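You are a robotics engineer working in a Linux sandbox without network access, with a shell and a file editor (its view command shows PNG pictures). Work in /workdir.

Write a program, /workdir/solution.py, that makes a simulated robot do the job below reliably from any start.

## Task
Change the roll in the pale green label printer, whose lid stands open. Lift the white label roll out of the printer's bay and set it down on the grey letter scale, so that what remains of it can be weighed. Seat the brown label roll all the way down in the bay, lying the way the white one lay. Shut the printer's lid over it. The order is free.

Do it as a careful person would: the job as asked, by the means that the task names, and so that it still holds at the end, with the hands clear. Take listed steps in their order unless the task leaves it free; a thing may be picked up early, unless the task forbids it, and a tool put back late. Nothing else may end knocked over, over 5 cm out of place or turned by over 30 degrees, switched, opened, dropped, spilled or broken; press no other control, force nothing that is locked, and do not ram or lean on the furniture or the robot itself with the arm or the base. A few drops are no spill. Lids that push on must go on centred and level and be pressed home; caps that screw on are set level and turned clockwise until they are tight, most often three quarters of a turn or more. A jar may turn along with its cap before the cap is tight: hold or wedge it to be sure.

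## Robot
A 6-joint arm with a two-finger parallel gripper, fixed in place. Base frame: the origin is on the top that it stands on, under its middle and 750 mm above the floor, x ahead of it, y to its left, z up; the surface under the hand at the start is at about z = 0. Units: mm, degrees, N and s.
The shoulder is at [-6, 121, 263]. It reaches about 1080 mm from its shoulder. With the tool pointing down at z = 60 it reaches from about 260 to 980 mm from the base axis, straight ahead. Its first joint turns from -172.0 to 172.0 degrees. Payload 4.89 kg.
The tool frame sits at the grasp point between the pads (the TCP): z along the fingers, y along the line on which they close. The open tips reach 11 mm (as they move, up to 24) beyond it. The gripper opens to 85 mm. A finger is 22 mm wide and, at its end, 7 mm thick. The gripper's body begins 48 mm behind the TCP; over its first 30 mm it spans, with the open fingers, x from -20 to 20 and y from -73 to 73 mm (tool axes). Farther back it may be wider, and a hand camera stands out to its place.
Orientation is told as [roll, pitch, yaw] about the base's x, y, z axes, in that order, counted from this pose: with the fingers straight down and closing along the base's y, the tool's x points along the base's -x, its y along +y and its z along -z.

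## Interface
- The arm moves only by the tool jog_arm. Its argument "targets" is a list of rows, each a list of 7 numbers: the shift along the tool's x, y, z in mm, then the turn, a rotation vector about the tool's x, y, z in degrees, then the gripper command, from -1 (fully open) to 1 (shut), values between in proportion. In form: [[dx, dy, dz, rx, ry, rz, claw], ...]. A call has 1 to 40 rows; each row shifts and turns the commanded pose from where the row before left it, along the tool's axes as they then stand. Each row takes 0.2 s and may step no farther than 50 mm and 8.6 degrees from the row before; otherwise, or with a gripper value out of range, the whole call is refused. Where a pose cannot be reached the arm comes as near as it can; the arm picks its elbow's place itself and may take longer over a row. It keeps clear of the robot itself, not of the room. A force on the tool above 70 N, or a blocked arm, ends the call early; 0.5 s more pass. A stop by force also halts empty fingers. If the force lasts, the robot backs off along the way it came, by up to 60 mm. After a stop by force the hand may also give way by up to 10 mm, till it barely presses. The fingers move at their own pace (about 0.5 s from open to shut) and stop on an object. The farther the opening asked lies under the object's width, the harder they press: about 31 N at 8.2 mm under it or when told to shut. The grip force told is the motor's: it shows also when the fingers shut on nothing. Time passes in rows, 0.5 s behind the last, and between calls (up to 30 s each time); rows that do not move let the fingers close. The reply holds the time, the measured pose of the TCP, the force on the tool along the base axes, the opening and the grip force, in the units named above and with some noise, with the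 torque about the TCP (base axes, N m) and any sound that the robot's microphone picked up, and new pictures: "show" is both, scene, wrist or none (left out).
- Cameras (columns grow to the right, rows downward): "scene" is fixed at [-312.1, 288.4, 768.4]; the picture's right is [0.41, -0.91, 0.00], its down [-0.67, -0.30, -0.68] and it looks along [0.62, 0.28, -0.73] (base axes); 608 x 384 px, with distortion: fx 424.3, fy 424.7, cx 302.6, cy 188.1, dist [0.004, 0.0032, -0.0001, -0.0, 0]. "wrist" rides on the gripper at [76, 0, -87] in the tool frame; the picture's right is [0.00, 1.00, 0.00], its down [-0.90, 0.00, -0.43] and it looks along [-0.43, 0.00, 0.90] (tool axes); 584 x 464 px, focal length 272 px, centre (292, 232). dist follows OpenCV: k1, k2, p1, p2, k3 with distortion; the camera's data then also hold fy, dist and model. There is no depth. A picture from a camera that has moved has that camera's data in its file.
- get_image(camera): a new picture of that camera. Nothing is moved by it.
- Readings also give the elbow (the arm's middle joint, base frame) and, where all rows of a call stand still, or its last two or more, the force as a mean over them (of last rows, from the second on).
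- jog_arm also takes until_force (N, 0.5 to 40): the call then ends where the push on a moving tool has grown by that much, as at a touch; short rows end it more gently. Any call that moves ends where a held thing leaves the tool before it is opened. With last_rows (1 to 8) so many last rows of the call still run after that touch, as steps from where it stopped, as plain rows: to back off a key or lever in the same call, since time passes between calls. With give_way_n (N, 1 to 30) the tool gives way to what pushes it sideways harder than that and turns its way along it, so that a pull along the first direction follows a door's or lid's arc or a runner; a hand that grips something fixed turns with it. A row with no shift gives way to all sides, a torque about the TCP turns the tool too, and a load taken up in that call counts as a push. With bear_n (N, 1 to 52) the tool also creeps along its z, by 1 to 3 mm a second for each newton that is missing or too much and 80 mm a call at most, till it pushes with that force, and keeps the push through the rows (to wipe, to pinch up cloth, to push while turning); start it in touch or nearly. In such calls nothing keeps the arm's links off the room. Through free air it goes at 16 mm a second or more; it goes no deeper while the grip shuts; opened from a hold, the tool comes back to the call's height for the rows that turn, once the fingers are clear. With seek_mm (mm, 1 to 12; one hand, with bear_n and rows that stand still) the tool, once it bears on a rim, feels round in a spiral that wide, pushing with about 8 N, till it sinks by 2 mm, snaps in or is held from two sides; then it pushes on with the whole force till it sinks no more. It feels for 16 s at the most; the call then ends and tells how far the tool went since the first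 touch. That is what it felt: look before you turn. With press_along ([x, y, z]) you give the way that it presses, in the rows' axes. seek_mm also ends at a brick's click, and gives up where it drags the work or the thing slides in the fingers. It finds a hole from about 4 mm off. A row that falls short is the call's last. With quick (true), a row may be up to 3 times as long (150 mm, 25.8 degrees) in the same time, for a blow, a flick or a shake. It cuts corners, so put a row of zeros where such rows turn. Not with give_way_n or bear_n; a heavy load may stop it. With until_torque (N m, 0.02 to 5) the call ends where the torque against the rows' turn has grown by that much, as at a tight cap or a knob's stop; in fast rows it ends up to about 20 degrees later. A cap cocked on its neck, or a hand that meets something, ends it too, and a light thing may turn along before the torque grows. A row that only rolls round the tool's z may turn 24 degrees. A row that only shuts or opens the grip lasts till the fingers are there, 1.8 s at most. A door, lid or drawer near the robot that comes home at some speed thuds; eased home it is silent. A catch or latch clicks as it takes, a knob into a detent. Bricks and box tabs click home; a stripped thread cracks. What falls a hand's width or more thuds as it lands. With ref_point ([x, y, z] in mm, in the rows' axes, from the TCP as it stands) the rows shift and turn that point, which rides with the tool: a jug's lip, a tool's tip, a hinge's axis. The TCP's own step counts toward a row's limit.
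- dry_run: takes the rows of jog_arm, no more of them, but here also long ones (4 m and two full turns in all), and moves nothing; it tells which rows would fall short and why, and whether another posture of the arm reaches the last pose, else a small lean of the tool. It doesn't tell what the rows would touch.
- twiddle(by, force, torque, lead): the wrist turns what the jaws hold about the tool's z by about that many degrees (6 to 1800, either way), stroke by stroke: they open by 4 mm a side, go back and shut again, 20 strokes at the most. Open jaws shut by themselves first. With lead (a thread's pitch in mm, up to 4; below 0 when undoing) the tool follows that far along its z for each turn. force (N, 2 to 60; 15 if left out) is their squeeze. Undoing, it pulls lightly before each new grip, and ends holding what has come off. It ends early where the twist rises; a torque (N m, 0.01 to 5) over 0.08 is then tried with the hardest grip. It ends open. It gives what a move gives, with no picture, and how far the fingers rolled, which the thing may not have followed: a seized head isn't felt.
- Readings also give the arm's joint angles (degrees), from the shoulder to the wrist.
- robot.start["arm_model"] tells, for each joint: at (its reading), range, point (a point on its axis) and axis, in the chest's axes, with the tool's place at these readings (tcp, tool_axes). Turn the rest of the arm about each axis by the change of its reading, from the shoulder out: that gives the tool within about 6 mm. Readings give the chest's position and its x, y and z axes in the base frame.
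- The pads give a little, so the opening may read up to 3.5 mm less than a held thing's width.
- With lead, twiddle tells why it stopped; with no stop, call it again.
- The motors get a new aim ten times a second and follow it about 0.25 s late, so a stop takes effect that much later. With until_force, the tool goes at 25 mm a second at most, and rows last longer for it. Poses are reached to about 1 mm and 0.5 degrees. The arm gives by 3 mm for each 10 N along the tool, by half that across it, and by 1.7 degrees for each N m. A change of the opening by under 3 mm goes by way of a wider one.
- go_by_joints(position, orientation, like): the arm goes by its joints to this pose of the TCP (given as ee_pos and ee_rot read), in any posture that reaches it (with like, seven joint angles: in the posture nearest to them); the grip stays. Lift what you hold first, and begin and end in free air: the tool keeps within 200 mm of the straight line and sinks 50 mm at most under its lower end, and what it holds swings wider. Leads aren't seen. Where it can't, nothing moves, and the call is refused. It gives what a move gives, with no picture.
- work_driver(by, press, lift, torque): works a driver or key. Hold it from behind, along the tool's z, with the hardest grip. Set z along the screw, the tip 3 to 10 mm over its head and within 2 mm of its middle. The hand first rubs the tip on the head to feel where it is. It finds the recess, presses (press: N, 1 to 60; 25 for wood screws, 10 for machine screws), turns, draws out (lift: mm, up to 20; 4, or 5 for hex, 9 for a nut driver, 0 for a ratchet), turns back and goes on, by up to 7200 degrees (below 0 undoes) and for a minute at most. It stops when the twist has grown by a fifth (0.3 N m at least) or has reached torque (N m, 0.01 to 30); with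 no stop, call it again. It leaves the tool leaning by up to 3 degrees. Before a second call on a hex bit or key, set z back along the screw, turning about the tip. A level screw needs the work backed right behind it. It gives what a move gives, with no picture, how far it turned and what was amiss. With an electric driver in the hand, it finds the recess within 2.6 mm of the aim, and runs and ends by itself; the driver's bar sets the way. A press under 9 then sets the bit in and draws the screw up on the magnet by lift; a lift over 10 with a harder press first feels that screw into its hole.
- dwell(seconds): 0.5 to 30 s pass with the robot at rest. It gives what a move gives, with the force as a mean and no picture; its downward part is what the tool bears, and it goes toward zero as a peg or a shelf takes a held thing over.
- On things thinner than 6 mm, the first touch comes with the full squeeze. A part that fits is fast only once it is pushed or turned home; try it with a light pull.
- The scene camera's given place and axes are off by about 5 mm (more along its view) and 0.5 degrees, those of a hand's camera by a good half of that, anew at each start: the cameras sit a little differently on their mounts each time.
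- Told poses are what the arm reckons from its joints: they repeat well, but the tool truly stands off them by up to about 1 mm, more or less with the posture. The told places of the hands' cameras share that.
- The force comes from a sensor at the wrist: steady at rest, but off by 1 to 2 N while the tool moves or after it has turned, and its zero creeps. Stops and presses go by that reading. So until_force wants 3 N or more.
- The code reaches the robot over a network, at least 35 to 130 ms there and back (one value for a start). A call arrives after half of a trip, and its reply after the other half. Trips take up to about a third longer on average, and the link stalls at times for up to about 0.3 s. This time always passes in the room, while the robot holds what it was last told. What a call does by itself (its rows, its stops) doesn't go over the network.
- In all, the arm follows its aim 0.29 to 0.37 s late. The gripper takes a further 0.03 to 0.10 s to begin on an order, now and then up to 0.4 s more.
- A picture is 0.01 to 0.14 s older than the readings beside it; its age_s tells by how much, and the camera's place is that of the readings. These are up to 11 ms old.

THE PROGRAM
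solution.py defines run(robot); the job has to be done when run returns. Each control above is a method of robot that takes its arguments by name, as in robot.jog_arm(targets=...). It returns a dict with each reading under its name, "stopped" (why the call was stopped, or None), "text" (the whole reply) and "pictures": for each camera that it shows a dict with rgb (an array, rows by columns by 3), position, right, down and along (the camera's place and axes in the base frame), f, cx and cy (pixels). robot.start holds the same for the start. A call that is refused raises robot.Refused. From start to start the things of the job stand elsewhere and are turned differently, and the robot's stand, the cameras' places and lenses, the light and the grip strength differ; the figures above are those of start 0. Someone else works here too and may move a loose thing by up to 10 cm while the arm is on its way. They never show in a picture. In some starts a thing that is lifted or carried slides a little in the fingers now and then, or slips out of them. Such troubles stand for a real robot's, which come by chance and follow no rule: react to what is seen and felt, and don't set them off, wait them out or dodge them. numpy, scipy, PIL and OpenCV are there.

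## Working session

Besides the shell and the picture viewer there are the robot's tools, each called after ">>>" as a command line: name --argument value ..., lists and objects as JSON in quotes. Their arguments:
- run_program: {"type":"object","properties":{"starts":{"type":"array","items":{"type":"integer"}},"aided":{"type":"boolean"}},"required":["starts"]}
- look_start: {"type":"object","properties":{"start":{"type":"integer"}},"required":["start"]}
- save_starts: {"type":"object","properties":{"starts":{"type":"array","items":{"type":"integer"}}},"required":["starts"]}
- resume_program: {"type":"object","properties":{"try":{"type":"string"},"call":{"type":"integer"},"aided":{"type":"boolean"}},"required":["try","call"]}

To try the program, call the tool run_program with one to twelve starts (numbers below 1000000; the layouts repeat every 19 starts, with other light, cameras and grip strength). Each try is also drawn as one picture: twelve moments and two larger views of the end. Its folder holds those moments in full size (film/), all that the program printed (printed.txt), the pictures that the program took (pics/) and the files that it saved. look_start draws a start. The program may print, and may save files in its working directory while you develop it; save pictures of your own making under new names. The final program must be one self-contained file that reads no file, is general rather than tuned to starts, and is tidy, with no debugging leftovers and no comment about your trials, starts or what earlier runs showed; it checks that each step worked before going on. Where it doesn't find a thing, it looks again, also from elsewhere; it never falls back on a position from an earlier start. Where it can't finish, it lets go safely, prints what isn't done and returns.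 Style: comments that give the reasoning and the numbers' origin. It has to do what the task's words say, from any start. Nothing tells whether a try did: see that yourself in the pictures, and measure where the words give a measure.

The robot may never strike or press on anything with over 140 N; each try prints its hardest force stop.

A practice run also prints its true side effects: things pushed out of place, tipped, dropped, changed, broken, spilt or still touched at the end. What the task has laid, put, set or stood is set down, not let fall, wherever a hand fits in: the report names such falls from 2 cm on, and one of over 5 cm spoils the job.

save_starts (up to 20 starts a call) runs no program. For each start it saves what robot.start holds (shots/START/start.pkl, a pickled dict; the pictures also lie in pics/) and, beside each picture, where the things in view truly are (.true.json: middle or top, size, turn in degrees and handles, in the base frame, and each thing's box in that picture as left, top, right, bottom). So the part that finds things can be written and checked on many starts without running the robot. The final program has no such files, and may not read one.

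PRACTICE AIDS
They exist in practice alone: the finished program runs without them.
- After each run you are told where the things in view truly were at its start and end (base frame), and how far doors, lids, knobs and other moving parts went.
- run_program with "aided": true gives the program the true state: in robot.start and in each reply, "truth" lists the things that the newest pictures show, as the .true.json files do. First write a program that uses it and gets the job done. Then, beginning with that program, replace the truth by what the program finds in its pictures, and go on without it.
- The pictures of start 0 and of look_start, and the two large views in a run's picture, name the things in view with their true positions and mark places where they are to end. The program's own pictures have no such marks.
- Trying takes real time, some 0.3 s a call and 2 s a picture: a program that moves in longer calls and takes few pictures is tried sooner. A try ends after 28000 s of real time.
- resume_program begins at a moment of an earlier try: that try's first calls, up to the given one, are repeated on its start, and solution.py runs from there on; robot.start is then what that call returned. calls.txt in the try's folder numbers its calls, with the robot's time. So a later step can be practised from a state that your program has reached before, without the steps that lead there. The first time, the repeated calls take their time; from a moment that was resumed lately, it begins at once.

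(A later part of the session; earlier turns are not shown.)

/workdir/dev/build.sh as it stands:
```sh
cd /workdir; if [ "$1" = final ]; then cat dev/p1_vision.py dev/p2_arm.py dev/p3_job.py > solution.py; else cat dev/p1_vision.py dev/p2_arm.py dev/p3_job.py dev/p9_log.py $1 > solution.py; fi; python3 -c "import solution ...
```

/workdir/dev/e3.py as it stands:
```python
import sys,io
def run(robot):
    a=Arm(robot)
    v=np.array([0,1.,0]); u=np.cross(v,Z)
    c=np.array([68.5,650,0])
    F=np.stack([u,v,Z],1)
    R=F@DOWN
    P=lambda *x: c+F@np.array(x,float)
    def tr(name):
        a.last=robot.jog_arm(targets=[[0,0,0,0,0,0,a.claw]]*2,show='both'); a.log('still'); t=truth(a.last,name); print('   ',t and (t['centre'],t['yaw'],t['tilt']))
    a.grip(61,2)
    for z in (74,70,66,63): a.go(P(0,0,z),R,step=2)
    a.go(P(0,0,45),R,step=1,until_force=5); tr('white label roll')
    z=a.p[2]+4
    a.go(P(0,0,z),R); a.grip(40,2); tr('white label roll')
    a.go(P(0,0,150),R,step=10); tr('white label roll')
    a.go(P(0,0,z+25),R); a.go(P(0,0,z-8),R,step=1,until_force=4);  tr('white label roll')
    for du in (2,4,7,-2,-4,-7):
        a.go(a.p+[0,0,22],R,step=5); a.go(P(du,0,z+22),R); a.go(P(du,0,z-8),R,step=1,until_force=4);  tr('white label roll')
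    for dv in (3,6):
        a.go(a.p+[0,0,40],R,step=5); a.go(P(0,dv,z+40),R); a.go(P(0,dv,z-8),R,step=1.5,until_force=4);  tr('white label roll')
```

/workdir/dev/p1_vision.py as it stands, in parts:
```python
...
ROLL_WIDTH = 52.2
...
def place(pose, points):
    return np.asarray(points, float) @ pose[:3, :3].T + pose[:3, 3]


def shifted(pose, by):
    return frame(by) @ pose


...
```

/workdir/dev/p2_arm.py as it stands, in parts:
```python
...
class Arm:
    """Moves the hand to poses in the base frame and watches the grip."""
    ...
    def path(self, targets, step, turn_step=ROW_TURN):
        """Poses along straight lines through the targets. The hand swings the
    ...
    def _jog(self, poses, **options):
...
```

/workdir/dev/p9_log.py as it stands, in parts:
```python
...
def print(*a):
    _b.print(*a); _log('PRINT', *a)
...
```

```bash
cd /workdir && grep -v FIT runs/009_start0/log.txt | cut -c1-230 | head -70; ls runs/009_start0 runs/009_start0/film; cat runs/009_start0/printed.txt | head -40
```

```text
2 move<travel<look_down_on<find t 4.8 [68.1, 712.8, 249.4] [0.2, 0.0, 89.2] F [-2.5, -3.4, 3.8] w 85.1  
3 rest<look<look_down_on<find t 5.6 [68.1, 712.8, 249.4] [0.1, 0.0, 89.2] F [-2.6, -3.2, 4.0] w 85.1  
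5 move<calibrate<attempt<run t 8.6 [48.7, 646.5, 250.6] [0.1, -15.0, 75.2] F [-1.9, -2.6, 2.9] w 85.1  
6 rest<look<calibrate<attempt t 9.5 [48.7, 646.5, 250.8] [0.1, -15.0, 75.2] F [-2.2, -2.9, 2.5] w 85.1  
8 move<calibrate<attempt<run t 14.2 [48.4, 645.5, 251.0] [0.4, -15.2, -75.3] F [2.0, 1.8, -2.3] w 85.1  
9 rest<look<calibrate<attempt t 15.1 [48.4, 645.5, 250.9] [0.3, -15.2, -75.2] F [2.1, 2.2, -2.3] w 85.1  
PRINT the printer is not where it was
10 move<travel<look_down_on<find t 20.6 [68.7, 701.8, 250.5] [0.1, 0.1, 89.5] F [-1.6, -3.1, 3.5] w 85.1  
11 rest<look<look_down_on<find t 21.4 [68.6, 701.9, 250.4] [0.1, 0.1, 89.3] F [-1.9, -3.6, 3.7] w 85.1  
13 move<calibrate<attempt<run t 23.7 [48.2, 646.7, 251.3] [0.0, -15.4, 74.8] F [-2.0, -1.7, 3.6] w 85.1  
14 rest<look<calibrate<attempt t 24.6 [48.4, 646.8, 251.0] [-0.1, -15.3, 74.9] F [-2.1, -2.4, 3.6] w 85.1  
16 move<calibrate<attempt<run t 29.2 [47.6, 644.9, 250.8] [0.2, -14.9, -75.5] F [1.7, 1.8, -2.3] w 85.1  
17 rest<look<calibrate<attempt t 30.1 [47.7, 644.9, 251.0] [0.1, -14.9, -75.4] F [1.5, 2.1, -2.3] w 85.1  
PRINT the printer is not where it was
18 move<travel<look_down_on<find t 35.5 [68.1, 700.8, 249.9] [0.0, 0.1, 89.5] F [-3.0, -2.9, 3.7] w 85.1  
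19 rest<look<look_down_on<find t 36.4 [68.0, 700.8, 250.0] [0.1, 0.0, 89.3] F [-1.7, -3.2, 4.1] w 85.1  
21 move<calibrate<attempt<run t 38.6 [47.8, 645.8, 251.5] [0.1, -15.0, 74.9] F [-2.2, -2.4, 3.4] w 85.1  
22 rest<look<calibrate<attempt t 39.5 [47.9, 645.9, 251.3] [0.1, -14.9, 75.0] F [-2.1, -2.3, 3.1] w 85.1  
24 move<calibrate<attempt<run t 44.2 [48.3, 645.9, 251.6] [0.2, -15.0, -75.4] F [2.1, 1.7, -2.3] w 85.1  
25 rest<look<calibrate<attempt t 45.0 [48.5, 646.0, 251.3] [0.2, -15.0, -75.4] F [1.6, 2.3, -2.3] w 85.1  
27 move<calibrate<attempt<run t 48.4 [85.5, 645.2, 251.3] [0.1, 0.3, -0.2] F [-0.8, 0.0, 0.6] w 85.1  
28 rest<look<calibrate<attempt t 49.3 [85.6, 645.1, 251.3] [0.0, 0.3, -0.3] F [-0.6, 0.7, 0.6] w 85.1  
30 move<calibrate<attempt<run t 50.8 [64.3, 648.5, 158.0] [0.1, -0.2, -0.3] F [0.2, -0.4, 0.7] w 85.1  
31 rest<look<calibrate<attempt t 51.6 [64.4, 648.5, 158.3] [0.1, -0.1, -0.3] F [0.2, -0.6, 0.8] w 85.1  
33 move<travel<look_down_on<wide_views t 56.3 [69.2, 706.7, 250.4] [-0.2, 0.3, 89.6] F [-2.6, -3.6, 3.6] w 85.1  
34 rest<look<look_down_on<wide_views t 57.2 [69.1, 706.6, 250.4] [-0.2, 0.3, 89.4] F [-2.4, -3.2, 3.5] w 85.1  
35 move<travel<look_down_on<find t 60.7 [336.2, 814.6, 250.0] [0.3, -14.1, 71.1] F [-2.4, -2.4, 2.7] w 85.1  
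36 rest<look<look_down_on<find t 62.4 [336.5, 813.6, 249.8] [0.3, -14.1, 71.1] F [-2.3, -1.9, 3.3] w 85.1  
37 move<travel<look_into_bay<weigh_white_roll t 65.7 [67.6, 649.2, 248.7] [0.2, -0.1, 0.7] F [-0.1, -0.2, 1.1] w 85.1  
38 rest<look<look_into_bay<weigh_white_roll t 66.5 [67.9, 649.2, 248.6] [0.1, 0.0, 0.8] F [-0.2, -0.6, 0.7] w 85.1  
39 move<travel<look_into_bay<weigh_white_roll t 68.0 [68.0, 650.0, 153.8] [-0.1, 0.1, 0.3] F [-0.1, -0.7, 0.0] w 85.1  
40 rest<look<look_into_bay<weigh_white_roll t 68.8 [68.0, 650.1, 154.1] [0.0, 0.1, 0.3] F [0.0, -0.5, 0.2] w 85.1  
42 move<travel<pick<weigh_white_roll t 70.3 [67.3, 650.1, 133.3] [0.0, 0.1, 0.3] F [-0.8, -0.9, 0.9] w 85.1  
43 rest<set_opening<pick<weigh_white_roll t 71.7 [67.3, 650.0, 133.4] [0.0, 0.1, 0.3] F [-0.9, -0.7, 1.3] w 59.1  
44 rest<look<pick<weigh_white_roll t 72.5 [67.3, 650.0, 133.4] [0.0, 0.1, 0.3] F [-0.8, -0.6, 1.1] w 59.1  
45 move<pick<weigh_white_roll<attempt t 73.7 [67.1, 650.3, 103.6] [0.0, 0.1, 0.3] F [0.1, -0.3, 0.3] w 59.1  
46 feel<pick<weigh_white_roll t 77.2 [67.4, 650.3, 62.5] [-0.1, 0.1, 0.3] F [-0.5, 0.0, 0.1] w 59.1  
47 rest<set_opening<pick<weigh_white_roll t 78.6 [67.4, 650.3, 62.7] [-0.1, 0.0, 0.8] F [0.1, -0.5, 0.9] w 52.0  
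48 move<pick<weigh_white_roll<attempt t 80.1 [67.3, 650.0, 83.5] [0.0, 0.1, 0.8] F [-0.2, -0.6, -1.3] w 52.0  
49 dry would fall short: row 4, 5 (row 4: joint 3 at its end (1 is at the shoulder); short by 73.0 mm and 13.0 degrees; no clea
51 move<carry<weigh_white_roll<attempt t 86.1 [374.2, 860.7, 156.1] [-0.4, -9.9, 69.6] F [-2.5, -2.0, 2.5] w 43.7  
PRINT the white roll slipped out of the fingers
52 move<travel<look_down_on<find t 86.9 [374.3, 860.7, 156.5] [-0.4, -10.0, 69.6] F [-2.2, -3.0, 3.1] w 40.0  stopped in row 1: the held thing left the tool; the commanded pose is 
PRINT a move fell short: stopped in row 1: the held thing left the tool; the commanded pose is now the measured one
53 move<travel<look_down_on<find t 88.5 [340.2, 812.9, 249.6] [0.0, -14.0, 71.2] F [-2.4, -2.0, 2.0] w 40.0  
54 rest<set_opening<look_down_on<find t 90.1 [340.3, 813.0, 249.6] [0.0, -14.0, 71.2] F [-2.5, -2.0, 2.8] w 85.1  
55 rest<look<look_down_on<find t 91.0 [340.3, 813.0, 249.6] [0.0, -14.0, 71.2] F [-2.6, -2.1, 2.8] w 85.1  
56 move<travel<look_down_on<find t 92.4 [355.2, 807.9, 249.6] [0.1, -11.6, 69.5] F [-2.1, -2.7, 2.3] w 85.1  
57 rest<look<look_down_on<find t 93.2 [355.0, 808.0, 249.8] [0.1, -11.7, 69.6] F [-1.9, -2.6, 2.4] w 85.1  
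58 move<travel<look_out_at<find t 96.6 [142.7, 478.9, 352.0] [0.0, -38.2, 80.9] F [-2.3, -1.7, 2.4] w 85.1  
PRINT a move fell short: out of reach
59 move<travel<look_down_on<find t 99.4 [341.3, 812.6, 248.9] [-0.2, -13.7, 71.1] F [-2.5, -2.3, 2.0] w 85.1  
60 rest<look<look_down_on<find t 100.3 [341.4, 812.3, 249.0] [-0.2, -13.9, 71.1] F [-2.4, -2.2, 2.2] w 85.1  
61 move<travel<look_down_on<find t 101.7 [354.7, 807.2, 250.1] [0.3, -11.9, 69.9] F [-1.7, -2.8, 2.6] w 85.1  
62 rest<look<look_down_on<find t 102.5 [354.6, 807.3, 250.4] [0.2, -12.0, 69.9] F [-2.1, -3.1, 2.4] w 85.1  
63 move<travel<look_into_bay<seat_brown_roll t 105.8 [67.2, 650.3, 249.4] [0.0, -0.4, 0.2] F [-0.1, 0.3, -0.1] w 85.1  
64 rest<look<look_into_bay<seat_brown_roll t 106.6 [67.6, 650.7, 249.5] [-0.1, -0.3, 0.3] F [0.0, 0.3, -0.3] w 85.1  
65 move<travel<look_into_bay<seat_brown_roll t 108.1 [67.5, 651.1, 153.8] [-0.2, 0.2, 0.3] F [0.5, -0.1, 0.1] w 85.1  
66 rest<look<look_into_bay<seat_brown_roll t 109.0 [67.6, 651.2, 154.0] [-0.2, 0.2, 0.3] F [0.6, -0.1, 0.2] w 85.1  
68 move<travel<look_down_on<find t 113.9 [-0.9, 482.3, 250.2] [0.0, -0.1, 97.3] F [-2.6, -3.7, 3.2] w 85.1  
69 rest<look<look_down_on<find t 114.8 [-0.7, 482.5, 250.2] [0.1, 0.0, 97.2] F [-2.7, -3.4, 3.4] w 85.1  
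71 move<travel<pick<seat_brown_roll t 119.9 [11.0, 421.9, 122.9] [-0.1, -0.1, -16.9] F [0.3, -0.1, -0.4] w 85.1  
72 rest<set_opening<pick<seat_brown_roll t 121.4 [11.3, 421.8, 122.6] [-0.1, -0.1, -16.9] F [0.6, -0.1, -0.5] w 70.4  
73 rest<look<pick<seat_brown_roll t 122.2 [11.3, 421.8, 122.6] [-0.1, -0.1, -16.9] F [0.3, -0.1, -0.8] w 70.4  
74 move<pick<seat_brown_roll<attempt t 123.4 [11.3, 421.5, 93.7] [-0.1, -0.1, -16.9] F [0.1, 0.0, 0.0] w 70.4  
75 feel<pick<seat_brown_roll t 126.9 [10.9, 422.4, 52.6] [0.2, 0.2, -17.4] F [0.6, 0.5, -0.6] w 70.4  
76 rest<set_opening<pick<seat_brown_roll t 128.3 [10.8, 422.4, 52.8] [0.2, 0.2, -17.4] F [0.5, -0.1, 0.5] w 52.0  
77 move<pick<seat_brown_roll<attempt t 129.7 [10.8, 422.0, 73.4] [-0.2, -0.1, -16.9] F [0.3, 0.2, -1.7] w 52.0  
78 move<carry<lower_into_forks t 131.8 [28.8, 450.7, 154.8] [0.0, -0.2, -11.7] F [-0.1, 0.7, -0.7] w 40.5  stopped in row 8: the held thing left the tool; the commanded pose is 
PRINT the brown roll slipped out of the fingers
runs/009_start0:
calls.txt
film
film.png
log.txt
pics
printed.txt
solution.py
views.pkl

runs/009_start0/film:
00_0s.png
01_21s.png
02_49s.png
03_77s.png
04_106s.png
05_130s.png
06_163s.png
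07_207s.png
08_257s.png
09_330s.png
10_411s.png
11_472s.png
the printer is not where it was
the printer is not where it was
the white roll slipped out of the fingers
a move fell short: stopped in row 1: the held thing left the tool; the commanded pose is now the measured one
a move fell short: out of reach
the brown roll slipped out of the fingers
the lid is not shut
the lid is not shut
the lid is not shut
the lid is not shut
the lid is not shut
the lid is not shut
the lid is not shut
the lid is not shut
the white roll did not show where it had been
the white roll did not show where it had been
the white roll did not show where it had been
a move fell short: out of reach
the white roll did not show where it had been
the white roll did not show where it had been
the white roll did not show where it had been
a move fell short: out of reach
NOT done: white roll on the scale
done: brown roll seated
NOT done: lid shut
```

```bash
cd /workdir && grep -v FIT runs/009_start7/log.txt | cut -c1-200 | grep -n -B2 -A1 -i "left\|thud" | head -70; cat runs/009_start7/printed.txt | head -40
```

```text
26-33 dry would fall short: row 5 (row 5: joint 3 at its end (1 is at the shoulder); short by 141.0 mm and 0.0 degrees; no clear p
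27-34 dry would fall short: row 6 (row 6: joint 3 at its end (1 is at the shoulder); short by 6.0 mm and 0.0 degrees; no clear pos
28:36 move<carry<weigh_white_roll<attempt t 49.5 [68.9, 824.4, 155.4] [-0.1, -0.1, -0.6] F [0.3, -0.3, -1.1] w 39.9  stopped in row 10: the held thing left the tool; the commanded pose is
29-PRINT the white roll slipped out of the fingers
--
44-52 dry would fall short: row 5 (row 5: joint 3 at its end (1 is at the shoulder); short by 133.0 mm and 0.0 degrees; no clear p
45-53 dry would fall short: row 6 (row 6: joint 3 at its end (1 is at the shoulder); short by 5.0 mm and 0.0 degrees; no clear pos
46:55 move<carry<weigh_white_roll<attempt t 78.1 [84.5, 880.6, 155.0] [-0.4, -1.6, 3.2] F [0.4, 0.0, -0.4] w 39.9  stopped in row 13: the held thing left the tool; the commanded pose is
47-PRINT the white roll slipped out of the fingers
--
127-137 rest<set_opening<pick<seat_brown_roll t 179.5 [59.2, 438.9, 53.1] [-0.1, -0.2, 59.9] F [-0.3, -0.5, 1.4] w 52.1  
128-138 move<pick<seat_brown_roll<attempt t 181.0 [59.0, 438.8, 72.6] [0.1, 0.2, 59.9] F [-0.1, 0.3, -1.0] w 52.1  
129:139 move<carry<lower_into_forks t 183.8 [64.4, 538.0, 154.6] [-0.3, 0.3, 26.6] F [-1.5, -1.5, -2.1] w 39.9  stopped in row 11: the held thing left the tool; the commanded pose is
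130-PRINT the brown roll slipped out of the fingers
--
150-159 rest<set_opening<pick<seat_brown_roll t 221.4 [69.1, 461.1, 52.9] [0.2, 0.1, 54.4] F [-0.2, -0.4, 2.5] w 52.1  
151-160 move<pick<seat_brown_roll<attempt t 222.9 [69.6, 460.3, 72.6] [0.2, 0.0, 54.4] F [0.1, 0.4, -1.4] w 52.1  
152:161 move<carry<lower_into_forks t 227.0 [68.9, 699.2, 154.9] [-0.2, -0.1, -0.3] F [-2.2, -1.3, -2.6] w 40.3 thud stopped in row 18: the held thing left the tool; the commanded pose is
153-PRINT the brown roll slipped out of the fingers
the white roll slipped out of the fingers
the white roll slipped out of the fingers
the white roll does not show between the fingers
the white roll does not show between the fingers
the white roll does not show between the fingers
the white roll does not show between the fingers
the white roll does not show between the fingers
the white roll does not show between the fingers
the printer did not show where it had been
the brown roll slipped out of the fingers
the printer did not show where it had been
the brown roll slipped out of the fingers
the printer did not show where it had been
the printer did not show where it had been
the printer did not show where it had been
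the printer did not show where it had been
NOT done: white roll on the scale
NOT done: brown roll seated
NOT done: lid shut
```

```bash
cd /workdir && sed -n 1,200p runs/009_start7/log.txt | cut -c1-210 | sed -n '28,130p'
```

```text
25 rest<set_opening<pick<weigh_white_roll t 37.7 [68.0, 750.4, 133.4] [0.0, 0.2, -0.3] F [0.0, -0.1, -0.1] w 59.2  
26 rest<look<pick<weigh_white_roll t 38.7 [68.0, 750.4, 133.4] [0.0, 0.2, -0.3] F [0.1, 0.1, -0.1] w 59.2  
  FIT measure<pick<weigh_white_roll [11] white roll [67.9, 750.0, 35.8, -0.6, -0.3] sup [1.]  [[69.0, 750.0, 34.0], -90.0, 0]
27 move<pick<weigh_white_roll<attempt t 40.0 [67.7, 750.6, 103.1] [-0.2, -0.3, -0.6] F [-0.4, 0.5, -0.4] w 59.2  
28 feel<pick<weigh_white_roll t 43.5 [67.8, 750.3, 64.3] [-0.1, -0.3, -0.6] F [0.1, -0.1, 0.0] w 59.2  
29 rest<set_opening<pick<weigh_white_roll t 45.0 [67.8, 750.3, 64.4] [-0.1, -0.3, -0.6] F [0.1, 0.2, 0.4] w 52.1  
30 move<pick<weigh_white_roll<attempt t 46.6 [67.9, 750.2, 83.8] [0.3, 0.0, -0.6] F [-0.2, -0.5, -1.6] w 52.1  
31 dry would fall short: row 3, 4, 5 (row 3: joint 3 at its end (1 is at the shoulder); short by 62.0 mm and 11.0 degrees; no c
32 dry would fall short: row 3, 4 (row 3: joint 3 at its end (1 is at the shoulder); short by 115.0 mm and 22.0 degrees; no cle
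33 dry would fall short: row 5 (row 5: joint 3 at its end (1 is at the shoulder); short by 141.0 mm and 0.0 degrees; no clear p
34 dry would fall short: row 6 (row 6: joint 3 at its end (1 is at the shoulder); short by 6.0 mm and 0.0 degrees; no clear pos
36 move<carry<weigh_white_roll<attempt t 49.5 [68.9, 824.4, 155.4] [-0.1, -0.1, -0.6] F [0.3, -0.3, -1.1] w 39.9  stopped in row 10: the held thing left the tool; the commanded pose is
PRINT the white roll slipped out of the fingers
37 move<travel<look_down_on<find t 53.4 [317.0, 819.0, 250.2] [0.0, -27.0, 72.5] F [3.2, 0.5, 2.9] w 39.9  
38 rest<set_opening<look_down_on<find t 55.1 [316.9, 819.0, 250.2] [0.0, -27.0, 72.5] F [3.1, 0.5, 2.7] w 85.3  
39 rest<look<look_down_on<find t 56.1 [316.9, 819.0, 250.2] [0.0, -27.0, 72.5] F [3.2, 0.6, 2.4] w 85.3  
  FIT measure<recognise<find [12] scale [366.6, 980.3, -0.6, -0.4, 0.0] sup [1.]  [[383.0, 980.0, 18.0], -90.0]
40 move<travel<look_down_on<find t 58.9 [68.5, 859.9, 250.0] [-0.1, -0.1, 89.5] F [4.2, 2.4, 2.9] w 85.3  
41 rest<look<look_down_on<find t 59.8 [69.0, 859.9, 249.6] [0.1, -0.1, 89.6] F [3.9, 2.2, 3.0] w 85.3  
  FIT measure<recognise<find [13] white roll [68.6, 752.1, 37.4, -0.8, 0.6] sup [1.]  [[69.0, 752.0, 34.0], -90.0, 0]
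43 move<travel<pick<weigh_white_roll t 64.2 [68.5, 750.3, 136.5] [0.0, -0.1, -0.7] F [0.1, 0.0, -0.9] w 85.3  
44 rest<set_opening<pick<weigh_white_roll t 65.8 [68.9, 750.7, 136.5] [0.0, -0.1, -0.7] F [0.1, -0.3, -0.3] w 58.4  
45 rest<look<pick<weigh_white_roll t 66.7 [68.9, 750.7, 136.5] [0.0, -0.1, -0.7] F [0.5, -0.3, -0.3] w 58.4  
  FIT measure<pick<weigh_white_roll [14] white roll [67.9, 751.9, 35.9, -0.8, -0.2] sup [1.]  [[69.0, 752.0, 34.0], -90.0, 0]
46 move<pick<weigh_white_roll<attempt t 68.0 [67.5, 751.3, 103.2] [0.0, -0.1, -0.7] F [0.2, -0.5, 0.0] w 58.0  
47 feel<pick<weigh_white_roll t 71.5 [67.7, 751.0, 62.6] [0.0, -0.1, -0.7] F [0.1, -0.1, -0.3] w 58.0  
48 rest<set_opening<pick<weigh_white_roll t 73.1 [67.6, 751.4, 63.7] [0.1, -0.1, -0.7] F [-0.2, 0.4, 2.0] w 52.1  
49 move<pick<weigh_white_roll<attempt t 74.6 [67.3, 750.5, 82.7] [0.0, -0.1, -0.7] F [0.1, -0.3, -1.5] w 52.1  
50 dry would fall short: row 3, 4, 5 (row 3: joint 3 at its end (1 is at the shoulder); short by 62.0 mm and 11.0 degrees; no c
51 dry would fall short: row 3, 4 (row 3: joint 3 at its end (1 is at the shoulder); short by 115.0 mm and 22.0 degrees; no cle
52 dry would fall short: row 5 (row 5: joint 3 at its end (1 is at the shoulder); short by 133.0 mm and 0.0 degrees; no clear p
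53 dry would fall short: row 6 (row 6: joint 3 at its end (1 is at the shoulder); short by 5.0 mm and 0.0 degrees; no clear pos
55 move<carry<weigh_white_roll<attempt t 78.1 [84.5, 880.6, 155.0] [-0.4, -1.6, 3.2] F [0.4, 0.0, -0.4] w 39.9  stopped in row 13: the held thing left the tool; the commanded pose is
PRINT the white roll slipped out of the fingers
56 move<travel<look_down_on<find t 81.8 [315.7, 818.8, 249.5] [0.2, -27.1, 72.3] F [2.8, 0.9, 2.4] w 39.9  
57 rest<set_opening<look_down_on<find t 83.4 [315.7, 818.9, 249.6] [0.2, -27.1, 72.3] F [3.1, 0.7, 2.4] w 85.3  
58 rest<look<look_down_on<find t 84.3 [315.7, 818.9, 249.6] [0.2, -27.1, 72.3] F [3.1, 0.7, 2.5] w 85.3  
  FIT measure<recognise<find [15] scale [366.8, 980.5, -0.4, -0.4, 0.0] sup [1.]  [[383.0, 980.0, 18.0], -90.0]
59 move<travel<look_down_on<find t 87.7 [85.3, 860.4, 250.3] [-0.1, -6.1, 88.4] F [3.7, 2.1, 2.8] w 85.3  
60 rest<look<look_down_on<find t 89.6 [84.0, 860.1, 249.1] [-0.1, -6.1, 88.4] F [3.6, 2.1, 2.9] w 85.3  
  FIT measure<recognise<find [16] white roll [58.9, 796.9, 24.8, -1.1, -0.7] sup [0.52]  [[70.0, 797.0, 94.0], -91.0, 0]
61 move<travel<look_down_on<find t 91.1 [65.4, 854.2, 250.4] [0.1, -0.2, 89.4] F [3.9, 2.6, 2.8] w 85.3  
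62 rest<look<look_down_on<find t 92.0 [65.3, 854.2, 250.5] [0.1, -0.2, 89.5] F [4.0, 2.6, 2.8] w 85.3  
  FIT measure<recognise<find [17] white roll [69.8, 797.4, 95.9, -1.2, -0.1] sup [1.]  [[70.0, 797.0, 94.0], -91.0, 0]
64 move<travel<pick<weigh_white_roll t 96.3 [70.0, 797.5, 196.3] [0.0, 0.1, -1.1] F [-0.1, -0.5, -0.2] w 85.3  
65 rest<set_opening<pick<weigh_white_roll t 97.8 [70.0, 797.5, 196.3] [0.0, 0.1, -1.1] F [-0.4, -0.3, 0.0] w 69.9  
66 rest<look<pick<weigh_white_roll t 98.8 [70.0, 797.5, 196.3] [0.0, 0.1, -1.1] F [0.0, -0.3, -0.2] w 69.9  
  FIT measure<pick<weigh_white_roll [18] white roll [69.5, 797.4, 95.2, -1.2, 0.2] sup [1.]  [[70.0, 797.0, 94.0], -91.0, 0]
67 move<pick<weigh_white_roll<attempt t 100.0 [69.2, 797.1, 165.3] [0.0, 0.1, -1.1] F [0.3, -0.7, -0.1] w 69.9  
68 feel<pick<weigh_white_roll t 103.6 [69.0, 797.5, 124.2] [0.0, 0.1, -1.1] F [-0.3, 0.1, 0.2] w 69.9  
69 rest<set_opening<pick<weigh_white_roll t 105.1 [69.0, 797.5, 124.4] [0.0, 0.1, -1.1] F [-0.2, 0.4, 0.6] w 52.1  
70 move<pick<weigh_white_roll<attempt t 106.7 [68.7, 797.2, 144.1] [0.0, 0.1, -1.1] F [-0.2, 0.3, -1.6] w 52.1  
71 dry would fall short: row 2, 3, 4 (row 2: joint 3 at its end (1 is at the shoulder); short by 29.0 mm and 5.0 degrees; no cl
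72 dry would fall short: row 3, 4 (row 3: joint 3 at its end (1 is at the shoulder); short by 140.0 mm and 29.0 degrees; no cle
73 dry would fall short: row 5 (row 5: joint 3 at its end (1 is at the shoulder); short by 141.0 mm and 0.0 degrees; no clear p
74 dry would fall short: row 6 (row 6: joint 3 at its end (1 is at the shoulder); short by 5.0 mm and 0.0 degrees; no clear pos
76 move<carry<weigh_white_roll<attempt t 112.9 [355.8, 891.4, 154.3] [-0.4, -32.8, 71.9] F [3.6, 0.3, 2.6] w 52.1  
77 rest<look<look_holding<weigh_white_roll t 113.8 [355.8, 891.3, 154.2] [-0.4, -32.8, 71.8] F [3.7, 0.3, 2.2] w 52.1  
  FIT look_holding<weigh_white_roll<attempt [19] white roll [361.2, 904.9, 128.4, 71.8, -0.8] sup [0.38]  [[361.0, 907.0, 127.0], -18.0, 29]
  FIT look_holding<weigh_white_roll<attempt [19] white roll [361.5, 906.5, 127.9, 71.9, -0.8] sup [0.38]  [[361.0, 907.0, 127.0], -18.0, 29]
  FIT look_holding<weigh_white_roll<attempt [19] white roll [365.6, 909.8, 130.4, 71.6, -0.2] sup [0.03]  [[361.0, 907.0, 127.0], -18.0, 29]
  FIT look_holding<weigh_white_roll<attempt [19] white roll [358.2, 898.1, 122.3, 71.5, -0.1] sup [0.02]  [[361.0, 907.0, 127.0], -18.0, 29]
PRINT the white roll does not show between the fingers
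78 dry would fall short: row 2, 3 (row 2: joint 3 at its end (1 is at the shoulder); short by 86.0 mm and 16.0 degrees; no clea
79 dry would fall short: row 2, 3 (row 2: joint 3 at its end (1 is at the shoulder); short by 44.0 mm and 7.0 degrees; no clear
80 dry would fall short: row 3 (row 3: joint 3 at its end (1 is at the shoulder); short by 133.0 mm and 0.0 degrees; no clear p
81 dry would fall short: row 4 (row 4: joint 3 at its end (1 is at the shoulder); short by 5.0 mm and 0.0 degrees; no clear pos
83 move<carry<weigh_white_roll<attempt t 115.9 [355.9, 891.2, 155.2] [0.1, -33.0, 71.6] F [3.4, 0.1, 2.0] w 52.1  
84 rest<look<look_holding<weigh_white_roll t 116.8 [355.9, 891.2, 155.1] [0.1, -33.0, 71.6] F [3.7, 0.3, 2.5] w 52.1  
  FIT look_holding<weigh_white_roll<attempt [20] white roll [360.8, 906.0, 128.9, 71.7, -0.3] sup [0.37]  [[361.0, 907.0, 127.0], -18.0, 29]
  FIT look_holding<weigh_white_roll<attempt [20] white roll [363.9, 910.7, 127.4, 71.8, -0.3] sup [0.39]  [[361.0, 907.0, 127.0], -18.0, 29]
  FIT look_holding<weigh_white_roll<attempt [20] white roll [365.5, 911.9, 130.8, 71.6, -0.1] sup [0.06]  [[361.0, 907.0, 127.0], -18.0, 29]
  FIT look_holding<weigh_white_roll<attempt [20] white roll [358.4, 895.2, 124.1, 71.6, -0.1] sup [0.03]  [[361.0, 907.0, 127.0], -18.0, 29]
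PRINT the white roll does not show between the fingers
85 dry would fall short: row 2, 3 (row 2: joint 3 at its end (1 is at the shoulder); short by 86.0 mm and 16.0 degrees; no clea
86 dry would fall short: row 2, 3 (row 2: joint 3 at its end (1 is at the shoulder); short by 44.0 mm and 7.0 degrees; no clear
87 dry would fall short: row 3 (row 3: joint 3 at its end (1 is at the shoulder); short by 133.0 mm and 0.0 degrees; no clear p
88 dry would fall short: row 4 (row 4: joint 3 at its end (1 is at the shoulder); short by 6.0 mm and 0.0 degrees; no clear pos
90 move<carry<weigh_white_roll<attempt t 118.8 [355.2, 892.2, 154.8] [0.1, -33.0, 71.6] F [3.4, 0.5, 2.0] w 52.1  
91 rest<look<look_holding<weigh_white_roll t 119.8 [355.2, 892.2, 154.8] [0.1, -33.0, 71.6] F [3.8, 0.3, 2.2] w 52.1  
  FIT look_holding<weigh_white_roll<attempt [21] white roll [360.1, 907.1, 128.7, 71.8, -0.4] sup [0.38]  [[360.0, 908.0, 127.0], -18.0, 29]
  FIT look_holding<weigh_white_roll<attempt [21] white roll [361.0, 908.3, 128.4, 71.9, -0.4] sup [0.38]  [[360.0, 908.0, 127.0], -18.0, 29]
  FIT look_holding<weigh_white_roll<attempt [21] white roll [364.6, 912.5, 130.5, 71.7, -0.2] sup [0.05]  [[360.0, 908.0, 127.0], -18.0, 29]
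  FIT look_holding<weigh_white_roll<attempt [21] white roll [358.3, 898.1, 122.4, 71.6, -0.0] sup [0.02]  [[360.0, 908.0, 127.0], -18.0, 29]
PRINT the white roll does not show between the fingers
92 dry would fall short: row 2, 3 (row 2: joint 3 at its end (1 is at the shoulder); short by 86.0 mm and 16.0 degrees; no clea
93 dry would fall short: row 2, 3 (row 2: joint 3 at its end (1 is at the shoulder); short by 44.0 mm and 7.0 degrees; no clear
94 dry would fall short: row 3 (row 3: joint 3 at its end (1 is at the shoulder); short by 133.0 mm and 0.0 degrees; no clear p
95 dry would fall short: row 4 (row 4: joint 3 at its end (1 is at the shoulder); short by 5.0 mm and 0.0 degrees; no clear pos
97 move<carry<weigh_white_roll<attempt t 121.9 [355.2, 892.2, 154.8] [0.1, -33.0, 71.6] F [3.5, 0.5, 2.3] w 52.1  
98 rest<look<look_holding<weigh_white_roll t 122.8 [355.2, 892.2, 154.8] [0.1, -33.0, 71.6] F [3.6, 0.0, 2.3] w 52.1  
  FIT look_holding<weigh_white_roll<attempt [22] white roll [360.1, 907.1, 128.7, 71.8, -0.5] sup [0.38]  [[360.0, 908.0, 127.0], -18.0, 29]
  FIT look_holding<weigh_white_roll<attempt [22] white roll [360.2, 906.8, 128.8, 72.0, -0.4] sup [0.38]  [[360.0, 908.0, 127.0], -18.0, 29]
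  FIT look_holding<weigh_white_roll<attempt [22] white roll [364.7, 912.5, 130.6, 71.7, -0.3] sup [0.05]  [[360.0, 908.0, 127.0], -18.0, 29]
  FIT look_holding<weigh_white_roll<attempt [22] white roll [358.0, 898.4, 122.2, 71.6, -0.1] sup [0.02]  [[360.0, 908.0, 127.0], -18.0, 29]
PRINT the white roll does not show between the fingers
99 dry would fall short: row 2, 3 (row 2: joint 3 at its end (1 is at the shoulder); short by 85.0 mm and 16.0 degrees; no clea
100 dry would fall short: row 2, 3 (row 2: joint 3 at its end (1 is at the shoulder); short by 44.0 mm and 7.0 degrees; no clear
101 dry would fall short: row 3 (row 3: joint 3 at its end (1 is at the shoulder); short by 132.0 mm and 0.0 degrees; no clear p
102 dry would fall short: row 4 (row 4: joint 3 at its end (1 is at the shoulder); short by 5.0 mm and 0.0 degrees; no clear pos
104 move<carry<weigh_white_roll<attempt t 125.1 [355.8, 890.8, 155.4] [0.1, -33.0, 71.6] F [3.5, 0.3, 2.2] w 52.1  
105 rest<look<look_holding<weigh_white_roll t 126.1 [355.6, 890.5, 155.0] [0.1, -33.0, 71.6] F [3.4, 0.5, 2.3] w 52.1  
  FIT look_holding<weigh_white_roll<attempt [23] white roll [360.2, 904.1, 129.2, 71.8, -0.4] sup [0.38]  [[360.0, 907.0, 127.0], -18.0, 29]
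```

View /workdir/runs/009_start7/film.png

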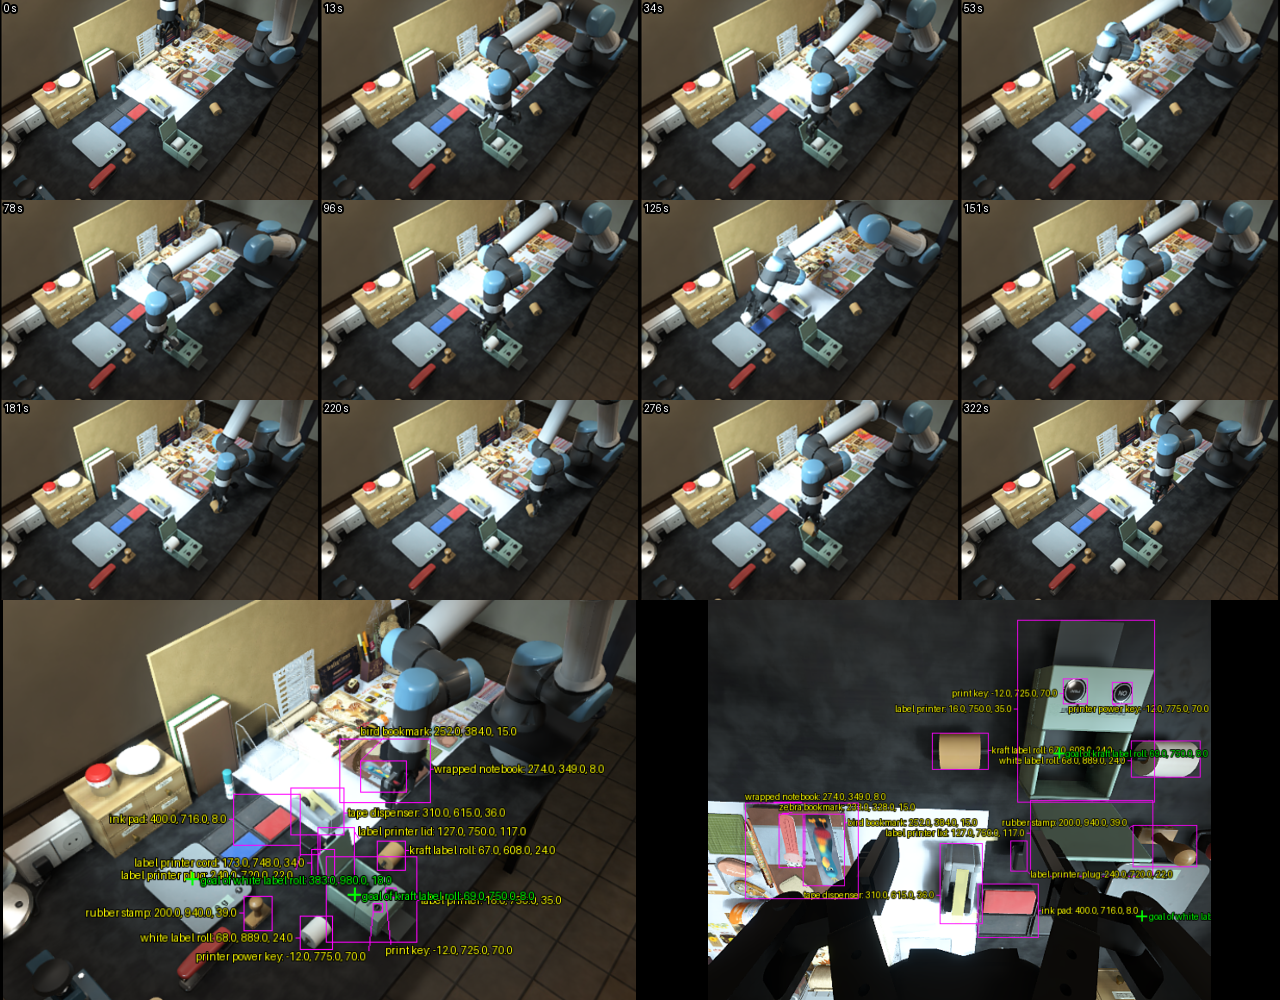

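```bash
cd /workdir && sed -n 25,40p runs/009_start7/calls.txt | cut -c1-200; cat > dev/x1.py <<'EOF'

def run(robot):
    arm = Arm.__new__(Arm); arm.robot = robot; arm.reply = robot.start; arm.hub = np.array([60., 0]); arm.aim = arm.pose
    arm.claw = 1 - 2 * (ROLL_WIDTH - 12) / 85; arm.held = None
    def rep(tag):
        r = arm.reply
        t = [x for x in r.get('truth', []) if x['name'] == 'white label roll']
        rel = np.round(place(np.linalg.inv(arm.pose), t[0]['centre']), 1) if t else None
        _b.print(tag, r['time_s'], r['ee_pos'], r['width'], r['finger_force'], rel, t[0].get('tilt') if t else '', r['stopped'])
    for i in range(5):
        arm._jog(arm.path([shifted(arm.aim, (0, 0, 15))], 8), show='wrist'); rep('up')
    for i in range(8):
        arm._jog(arm.path([shifted(arm.aim, (0, 15, 0))], 8), show='wrist'); rep('side')
    for i in range(4):
        arm._jog(arm.path([shifted(arm.aim, (0, -100 * (-1) ** i, 0))], 22), show='wrist'); rep('fast')
    for i in range(4):
        arm._jog(arm.path([shifted(arm.aim, (0, 0, 100 * (-1) ** i))], 22), show='wrist'); rep('fastz')
EOF
bash dev/build.sh dev/x1.py
```

```text
25 37.7 s jog_arm
26 38.7 s jog_arm
27 40.0 s jog_arm
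28 43.5 s jog_arm
29 45.0 s jog_arm
30 46.6 s jog_arm
31 46.7 s dry_run
32 46.7 s dry_run
33 46.8 s dry_run
34 46.9 s dry_run
35 47.0 s dry_run
36 49.5 s jog_arm
37 53.4 s jog_arm
38 55.1 s jog_arm
39 56.1 s jog_arm
40 58.9 s jog_arm
```

>>> resume_program --try "009_start7" --call 30 --aided true

```text
start 7: the program ran to its end; ended at 76 s after 21 calls; force stops 0; side effects: label roll was dropped, not set down; white label roll was let fall 6 cm into its place; picture: runs/010_start7/film.png
truly, at the start (base frame, mm): white label roll middle [69.0, 750.0, 34.0], turned -90.0 degrees; letter scale pan top [383.0, 980.0, 18.0], turned -90.0 degrees; kraft label roll middle [59.0, 439.0, 24.0], turned -30.0 degrees; label printer lid middle [127.0, 750.0, 117.0], turned to 105.0 degrees (shut 0.0, open 105.0); tape dispenser middle [310.0, 615.0, 36.0], turned -4.0 degrees; metal feather bookmark middle [346.0, 376.0, 16.0], turned -90.0 degrees; bird bookmark middle [252.0, 384.0, 15.0], turned -90.0 degrees; label printer plug middle [240.0, 720.0, 22.0], turned -90.0 degrees; highlighter cap middle [393.0, 394.0, 6.0], turned -90.0 degrees; empty wrapper middle [462.0, 522.0, 1.0], its own corners [[436.0, 567.0, 0.0], [459.0, 470.0, 1.0], [488.0, 477.0, 1.0], [465.0, 574.0, 1.0]], 100% lying open; highlighter cap middle [409.0, 393.0, 6.0], turned -90.0 degrees; acrylic organiser middle [555.0, 546.0, 75.0], turned -90.0 degrees; wrapped notebook middle [274.0, 349.0, 8.0], turned -90.0 degrees; ink pad middle [400.0, 716.0, 8.0], turned -90.0 degrees; heart corner bookmark middle [331.0, 315.0, 16.0], turned -90.0 degrees; zebra bookmark middle [233.0, 328.0, 15.0], turned -90.0 degrees
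truly, at the end (base frame, mm): white label roll middle [68.0, 747.0, 34.0], turned -90.0 degrees; letter scale pan top [383.0, 980.0, 18.0], turned -90.0 degrees; kraft label roll middle [59.0, 439.0, 24.0], turned -30.0 degrees; roll bay top [69.0, 750.0, 8.0], turned -90.0 degrees; label printer lid middle [127.0, 750.0, 117.0], turned to 105.0 degrees (shut 0.0, open 105.0); printer power key middle [-12.0, 775.0, 70.0], slid to -0.0 (shut 0.0, open 2.0); label printer middle [16.0, 750.0, 35.0], turned -90.0 degrees; print key middle [-12.0, 725.0, 70.0], slid to -0.0 (shut 0.0, open 2.0); rubber stamp middle [200.0, 940.0, 39.0], turned -90.0 degrees; label printer cord middle [173.0, 748.0, 34.0]; letter scale tare button middle [279.0, 925.0, 19.0], slid to -0.0 (shut 0.0, open 2.0); stapler arm middle [205.0, 1089.0, 41.0], turned to -0.0 degrees (shut 0.0, open 9.0); stapler middle [205.0, 1090.0, 16.0], turned -84.0 degrees; letter scale middle [365.0, 980.0, 9.0], turned -90.0 degrees; ink pad middle [400.0, 832.0, 8.0], turned -90.0 degrees; tape dispenser middle [310.0, 615.0, 36.0], turned -4.0 degrees
truly, parts that move: label printer lid turns from 0 (shut) to 105 (open) degrees: 105 at the start, 105 to 105 on the way, 105 at the end; printer power key slides from 0 (shut) to 2 (open) mm: -0 at the start, -0 to -0 on the way, -0 at the end; print key slides from 0 (shut) to 2 (open) mm: -0 at the start, -0 to -0 on the way, -0 at the end; letter scale tare button slides from 0 (shut) to 2 (open) mm: -0 at the start, -0 to -0 on the way, -0 at the end; stapler arm turns from 0 (shut) to 9 (open) degrees: -0 at the start, -0 to -0 on the way, -0 at the end
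up 47.7 [67.6, 749.9, 98.7] 52.1 29.2 [-0.4 -0.1 30.7] 1 None
up 48.9 [67.7, 749.9, 113.8] 52.1 28.9 [-0.3 -0.1 30.8] 1 None
up 50.0 [67.5, 750.1, 129.1] 52.1 0.4 [-0.5 -3.6 95.1] 0 None
up 51.2 [67.4, 750.0, 138.0] 39.9 0.1 [ -0.6  -3.5 104. ] 0 stopped in row 2: the held thing left the tool; the commanded pose is now the measured one
up 52.4 [67.8, 749.9, 152.2] 39.9 0.0 [ -0.2  -3.5 118.2] 0 None
side 53.5 [67.7, 764.7, 152.3] 39.9 0.1 [ -0.5 -18.1 118.2] 0 None
side 54.7 [67.8, 779.5, 152.9] 39.9 0.0 [ -0.5 -32.9 118.8] 0 None
side 55.9 [67.3, 794.9, 153.1] 39.9 0.1 [ -1.2 -48.3 118.9] 0 None
side 57.0 [67.2, 809.7, 153.0] 39.9 0.0 [ -1.5 -63.1 118.8] 0 None
side 58.1 [67.4, 824.4, 152.5] 39.9 0.2 [ -1.4 -77.8 118.2] 0 None
side 59.3 [67.1, 839.5, 152.4] 39.9 0.0 [ -1.9 -92.9 118.1] 0 None
side 60.5 [67.3, 854.8, 153.2] 39.9 0.1 [  -1.8 -108.2  118.8] 0 None
side 61.6 [67.2, 869.7, 152.4] 39.9 0.0 [  -2.1 -123.1  118. ] 0 None
fast 63.4 [67.3, 769.8, 152.7] 39.9 0.2 [ -0.9 -23.6 118.5] 0 None
fast 65.1 [67.4, 869.4, 152.7] 39.9 0.0 [  -1.9 -122.6  118.5] 0 None
fast 66.9 [67.1, 770.3, 152.6] 39.9 0.1 [ -1.1 -23.9 118.5] 0 None
fast 68.6 [66.9, 869.7, 152.7] 39.9 0.0 [  -2.4 -122.9  118.5] 0 None
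fastz 70.4 [67.4, 870.3, 253.5] 39.9 0.0 [  -1.9 -124.4  218.9] 0 None
fastz 72.2 [67.5, 870.1, 153.0] 39.9 0.2 [  -1.8 -123.5  118.6] 0 None
fastz 73.9 [67.4, 870.1, 253.1] 39.9 0.1 [  -1.9 -124.2  218.5] 0 None
fastz 75.7 [67.2, 870.0, 152.5] 39.9 0.1 [  -2.1 -123.4  118.1] 0 None
```

```bash
cd /workdir && cat > dev/x1.py <<'EOF'

def run(robot):
    arm = Arm.__new__(Arm); arm.robot = robot; arm.reply = robot.start; arm.hub = np.array([60., 0]); arm.aim = arm.pose
    arm.claw = 1; arm.held = None
    def rep(tag):
        r = arm.reply
        t = [x for x in r.get('truth', []) if x['name'] == 'white label roll']
        rel = np.round(place(np.linalg.inv(arm.pose), t[0]['centre']), 1) if t else None
        _b.print(tag, r['time_s'], r['ee_pos'], r['width'], r['finger_force'], rel, t[0].get('tilt') if t else '', r['stopped'])
        if r['width'] < 45: raise SystemExit
    try:
        for i in range(5):
            arm._jog(arm.path([shifted(arm.aim, (0, 0, 15))], 8), show='wrist'); rep('up')
        for i in range(4):
            arm._jog(arm.path([shifted(arm.aim, (0, 30, 0))], 8), show='wrist'); rep('side')
        for i in range(4):
            arm._jog(arm.path([shifted(arm.aim, (0, -100 * (-1) ** i, 0))], 22), show='wrist'); rep('fast')
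        for i in range(4):
            arm._jog(arm.path([shifted(arm.aim, (0, 0, 100 * (-1) ** i))], 22), show='wrist'); rep('fastz')
    except SystemExit: pass
EOF
bash dev/build.sh dev/x1.py; grep -n "claw\|, 1\]" dev/e2.py dev/e3.py dev/base.py | head -20
```

```text
dev/e2.py:10:        a.grip((1-a.claw)*42.5,2,show='both'); print('   ',truth(a.last,name))
dev/e3.py:10:        a.last=robot.jog_arm(targets=[[0,0,0,0,0,0,a.claw]]*2,show='both'); a.log('still'); t=truth(a.last,name); print('   ',t and (t['centre'],t['yaw'],t['tilt']))
dev/base.py:10:        s.robot=robot; s.last=robot.start; s.claw=-1.0
dev/base.py:20:            out.append([*(R.T@(p1-p0)/n),*(rv/n),s.claw]); R=R@Rot.from_rotvec(rv/n,degrees=True).as_matrix()
dev/base.py:36:        s.claw=float(np.clip(1-2*w/85,-1,1))
dev/base.py:38:        s.last=s.robot.jog_arm(targets=[[0,0,0,0,0,0,s.claw]]*n,**k); s.log('grip',w)
```

>>> resume_program --try "009_start7" --call 30 --aided true

```text
start 7: the program ran to its end; ended at 51 s after 3 calls; force stops 0; side effects: none; picture: runs/011_start7/film.png
truly, at the start (base frame, mm): white label roll middle [69.0, 750.0, 34.0], turned -90.0 degrees; letter scale pan top [383.0, 980.0, 18.0], turned -90.0 degrees; kraft label roll middle [59.0, 439.0, 24.0], turned -30.0 degrees; label printer lid middle [127.0, 750.0, 117.0], turned to 105.0 degrees (shut 0.0, open 105.0); tape dispenser middle [310.0, 615.0, 36.0], turned -4.0 degrees; metal feather bookmark middle [346.0, 376.0, 16.0], turned -90.0 degrees; bird bookmark middle [252.0, 384.0, 15.0], turned -90.0 degrees; label printer plug middle [240.0, 720.0, 22.0], turned -90.0 degrees; highlighter cap middle [393.0, 394.0, 6.0], turned -90.0 degrees; empty wrapper middle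 [462.0, 522.0, 1.0], its own corners [[436.0, 567.0, 0.0], [459.0, 470.0, 1.0], [488.0, 477.0, 1.0], [465.0, 574.0, 1.0]], 100% lying open; highlighter cap middle [409.0, 393.0, 6.0], turned -90.0 degrees; acrylic organiser middle [555.0, 546.0, 75.0], turned -90.0 degrees; wrapped notebook middle [274.0, 349.0, 8.0], turned -90.0 degrees; ink pad middle [400.0, 716.0, 8.0], turned -90.0 degrees; heart corner bookmark middle [331.0, 315.0, 16.0], turned -90.0 degrees; zebra bookmark middle [233.0, 328.0, 15.0], turned -90.0 degrees
truly, at the end (base frame, mm): white label roll middle [68.0, 750.0, 34.0], turned -90.0 degrees; letter scale pan top [383.0, 980.0, 18.0], turned -90.0 degrees; kraft label roll middle [59.0, 439.0, 24.0], turned -30.0 degrees; roll bay top [69.0, 750.0, 8.0], turned -90.0 degrees; label printer lid middle [127.0, 750.0, 117.0], turned to 105.0 degrees (shut 0.0, open 105.0); print key middle [-12.0, 725.0, 70.0], slid to -0.0 (shut 0.0, open 2.0); printer power key middle [-12.0, 775.0, 70.0], slid to -0.0 (shut 0.0, open 2.0); label printer middle [16.0, 750.0, 35.0], turned -90.0 degrees; label printer cord middle [173.0, 748.0, 34.0]; label printer plug middle [240.0, 720.0, 22.0], turned -90.0 degrees; rubber stamp middle [200.0, 940.0, 39.0], turned -90.0 degrees; letter scale tare button middle [279.0, 925.0, 19.0], slid to -0.0 (shut 0.0, open 2.0); tape dispenser middle [310.0, 615.0, 36.0], turned -4.0 degrees; ink pad middle [400.0, 716.0, 8.0], turned -90.0 degrees; ink pad middle [400.0, 832.0, 8.0], turned -90.0 degrees; stapler middle [205.0, 1090.0, 16.0], turned -84.0 degrees
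truly, parts that move: label printer lid turns from 0 (shut) to 105 (open) degrees: 105 at the start, 105 to 105 on the way, 105 at the end; print key slides from 0 (shut) to 2 (open) mm: -0 at the start, -0 to -0 on the way, -0 at the end; printer power key slides from 0 (shut) to 2 (open) mm: -0 at the start, -0 to -0 on the way, -0 at the end; letter scale tare button slides from 0 (shut) to 2 (open) mm: -0 at the start, -0 to -0 on the way, -0 at the end; stapler arm turns from 0 (shut) to 9 (open) degrees: -0 at the start, -0 to -0 on the way, -0 at the end
up 47.7 [67.6, 749.8, 98.9] 52.1 29.2 [-0.4 -1.  30.9] 1 None
up 48.9 [68.4, 750.4, 114.1] 52.1 28.9 [-0.6 -0.6 31.1] 1 None
up 50.7 [67.8, 750.0, 129.0] 0.0 22.4 [-0.2 -0.5 95. ] 0 stopped in row 2: the held thing left the tool; the commanded pose is now the measured one
```

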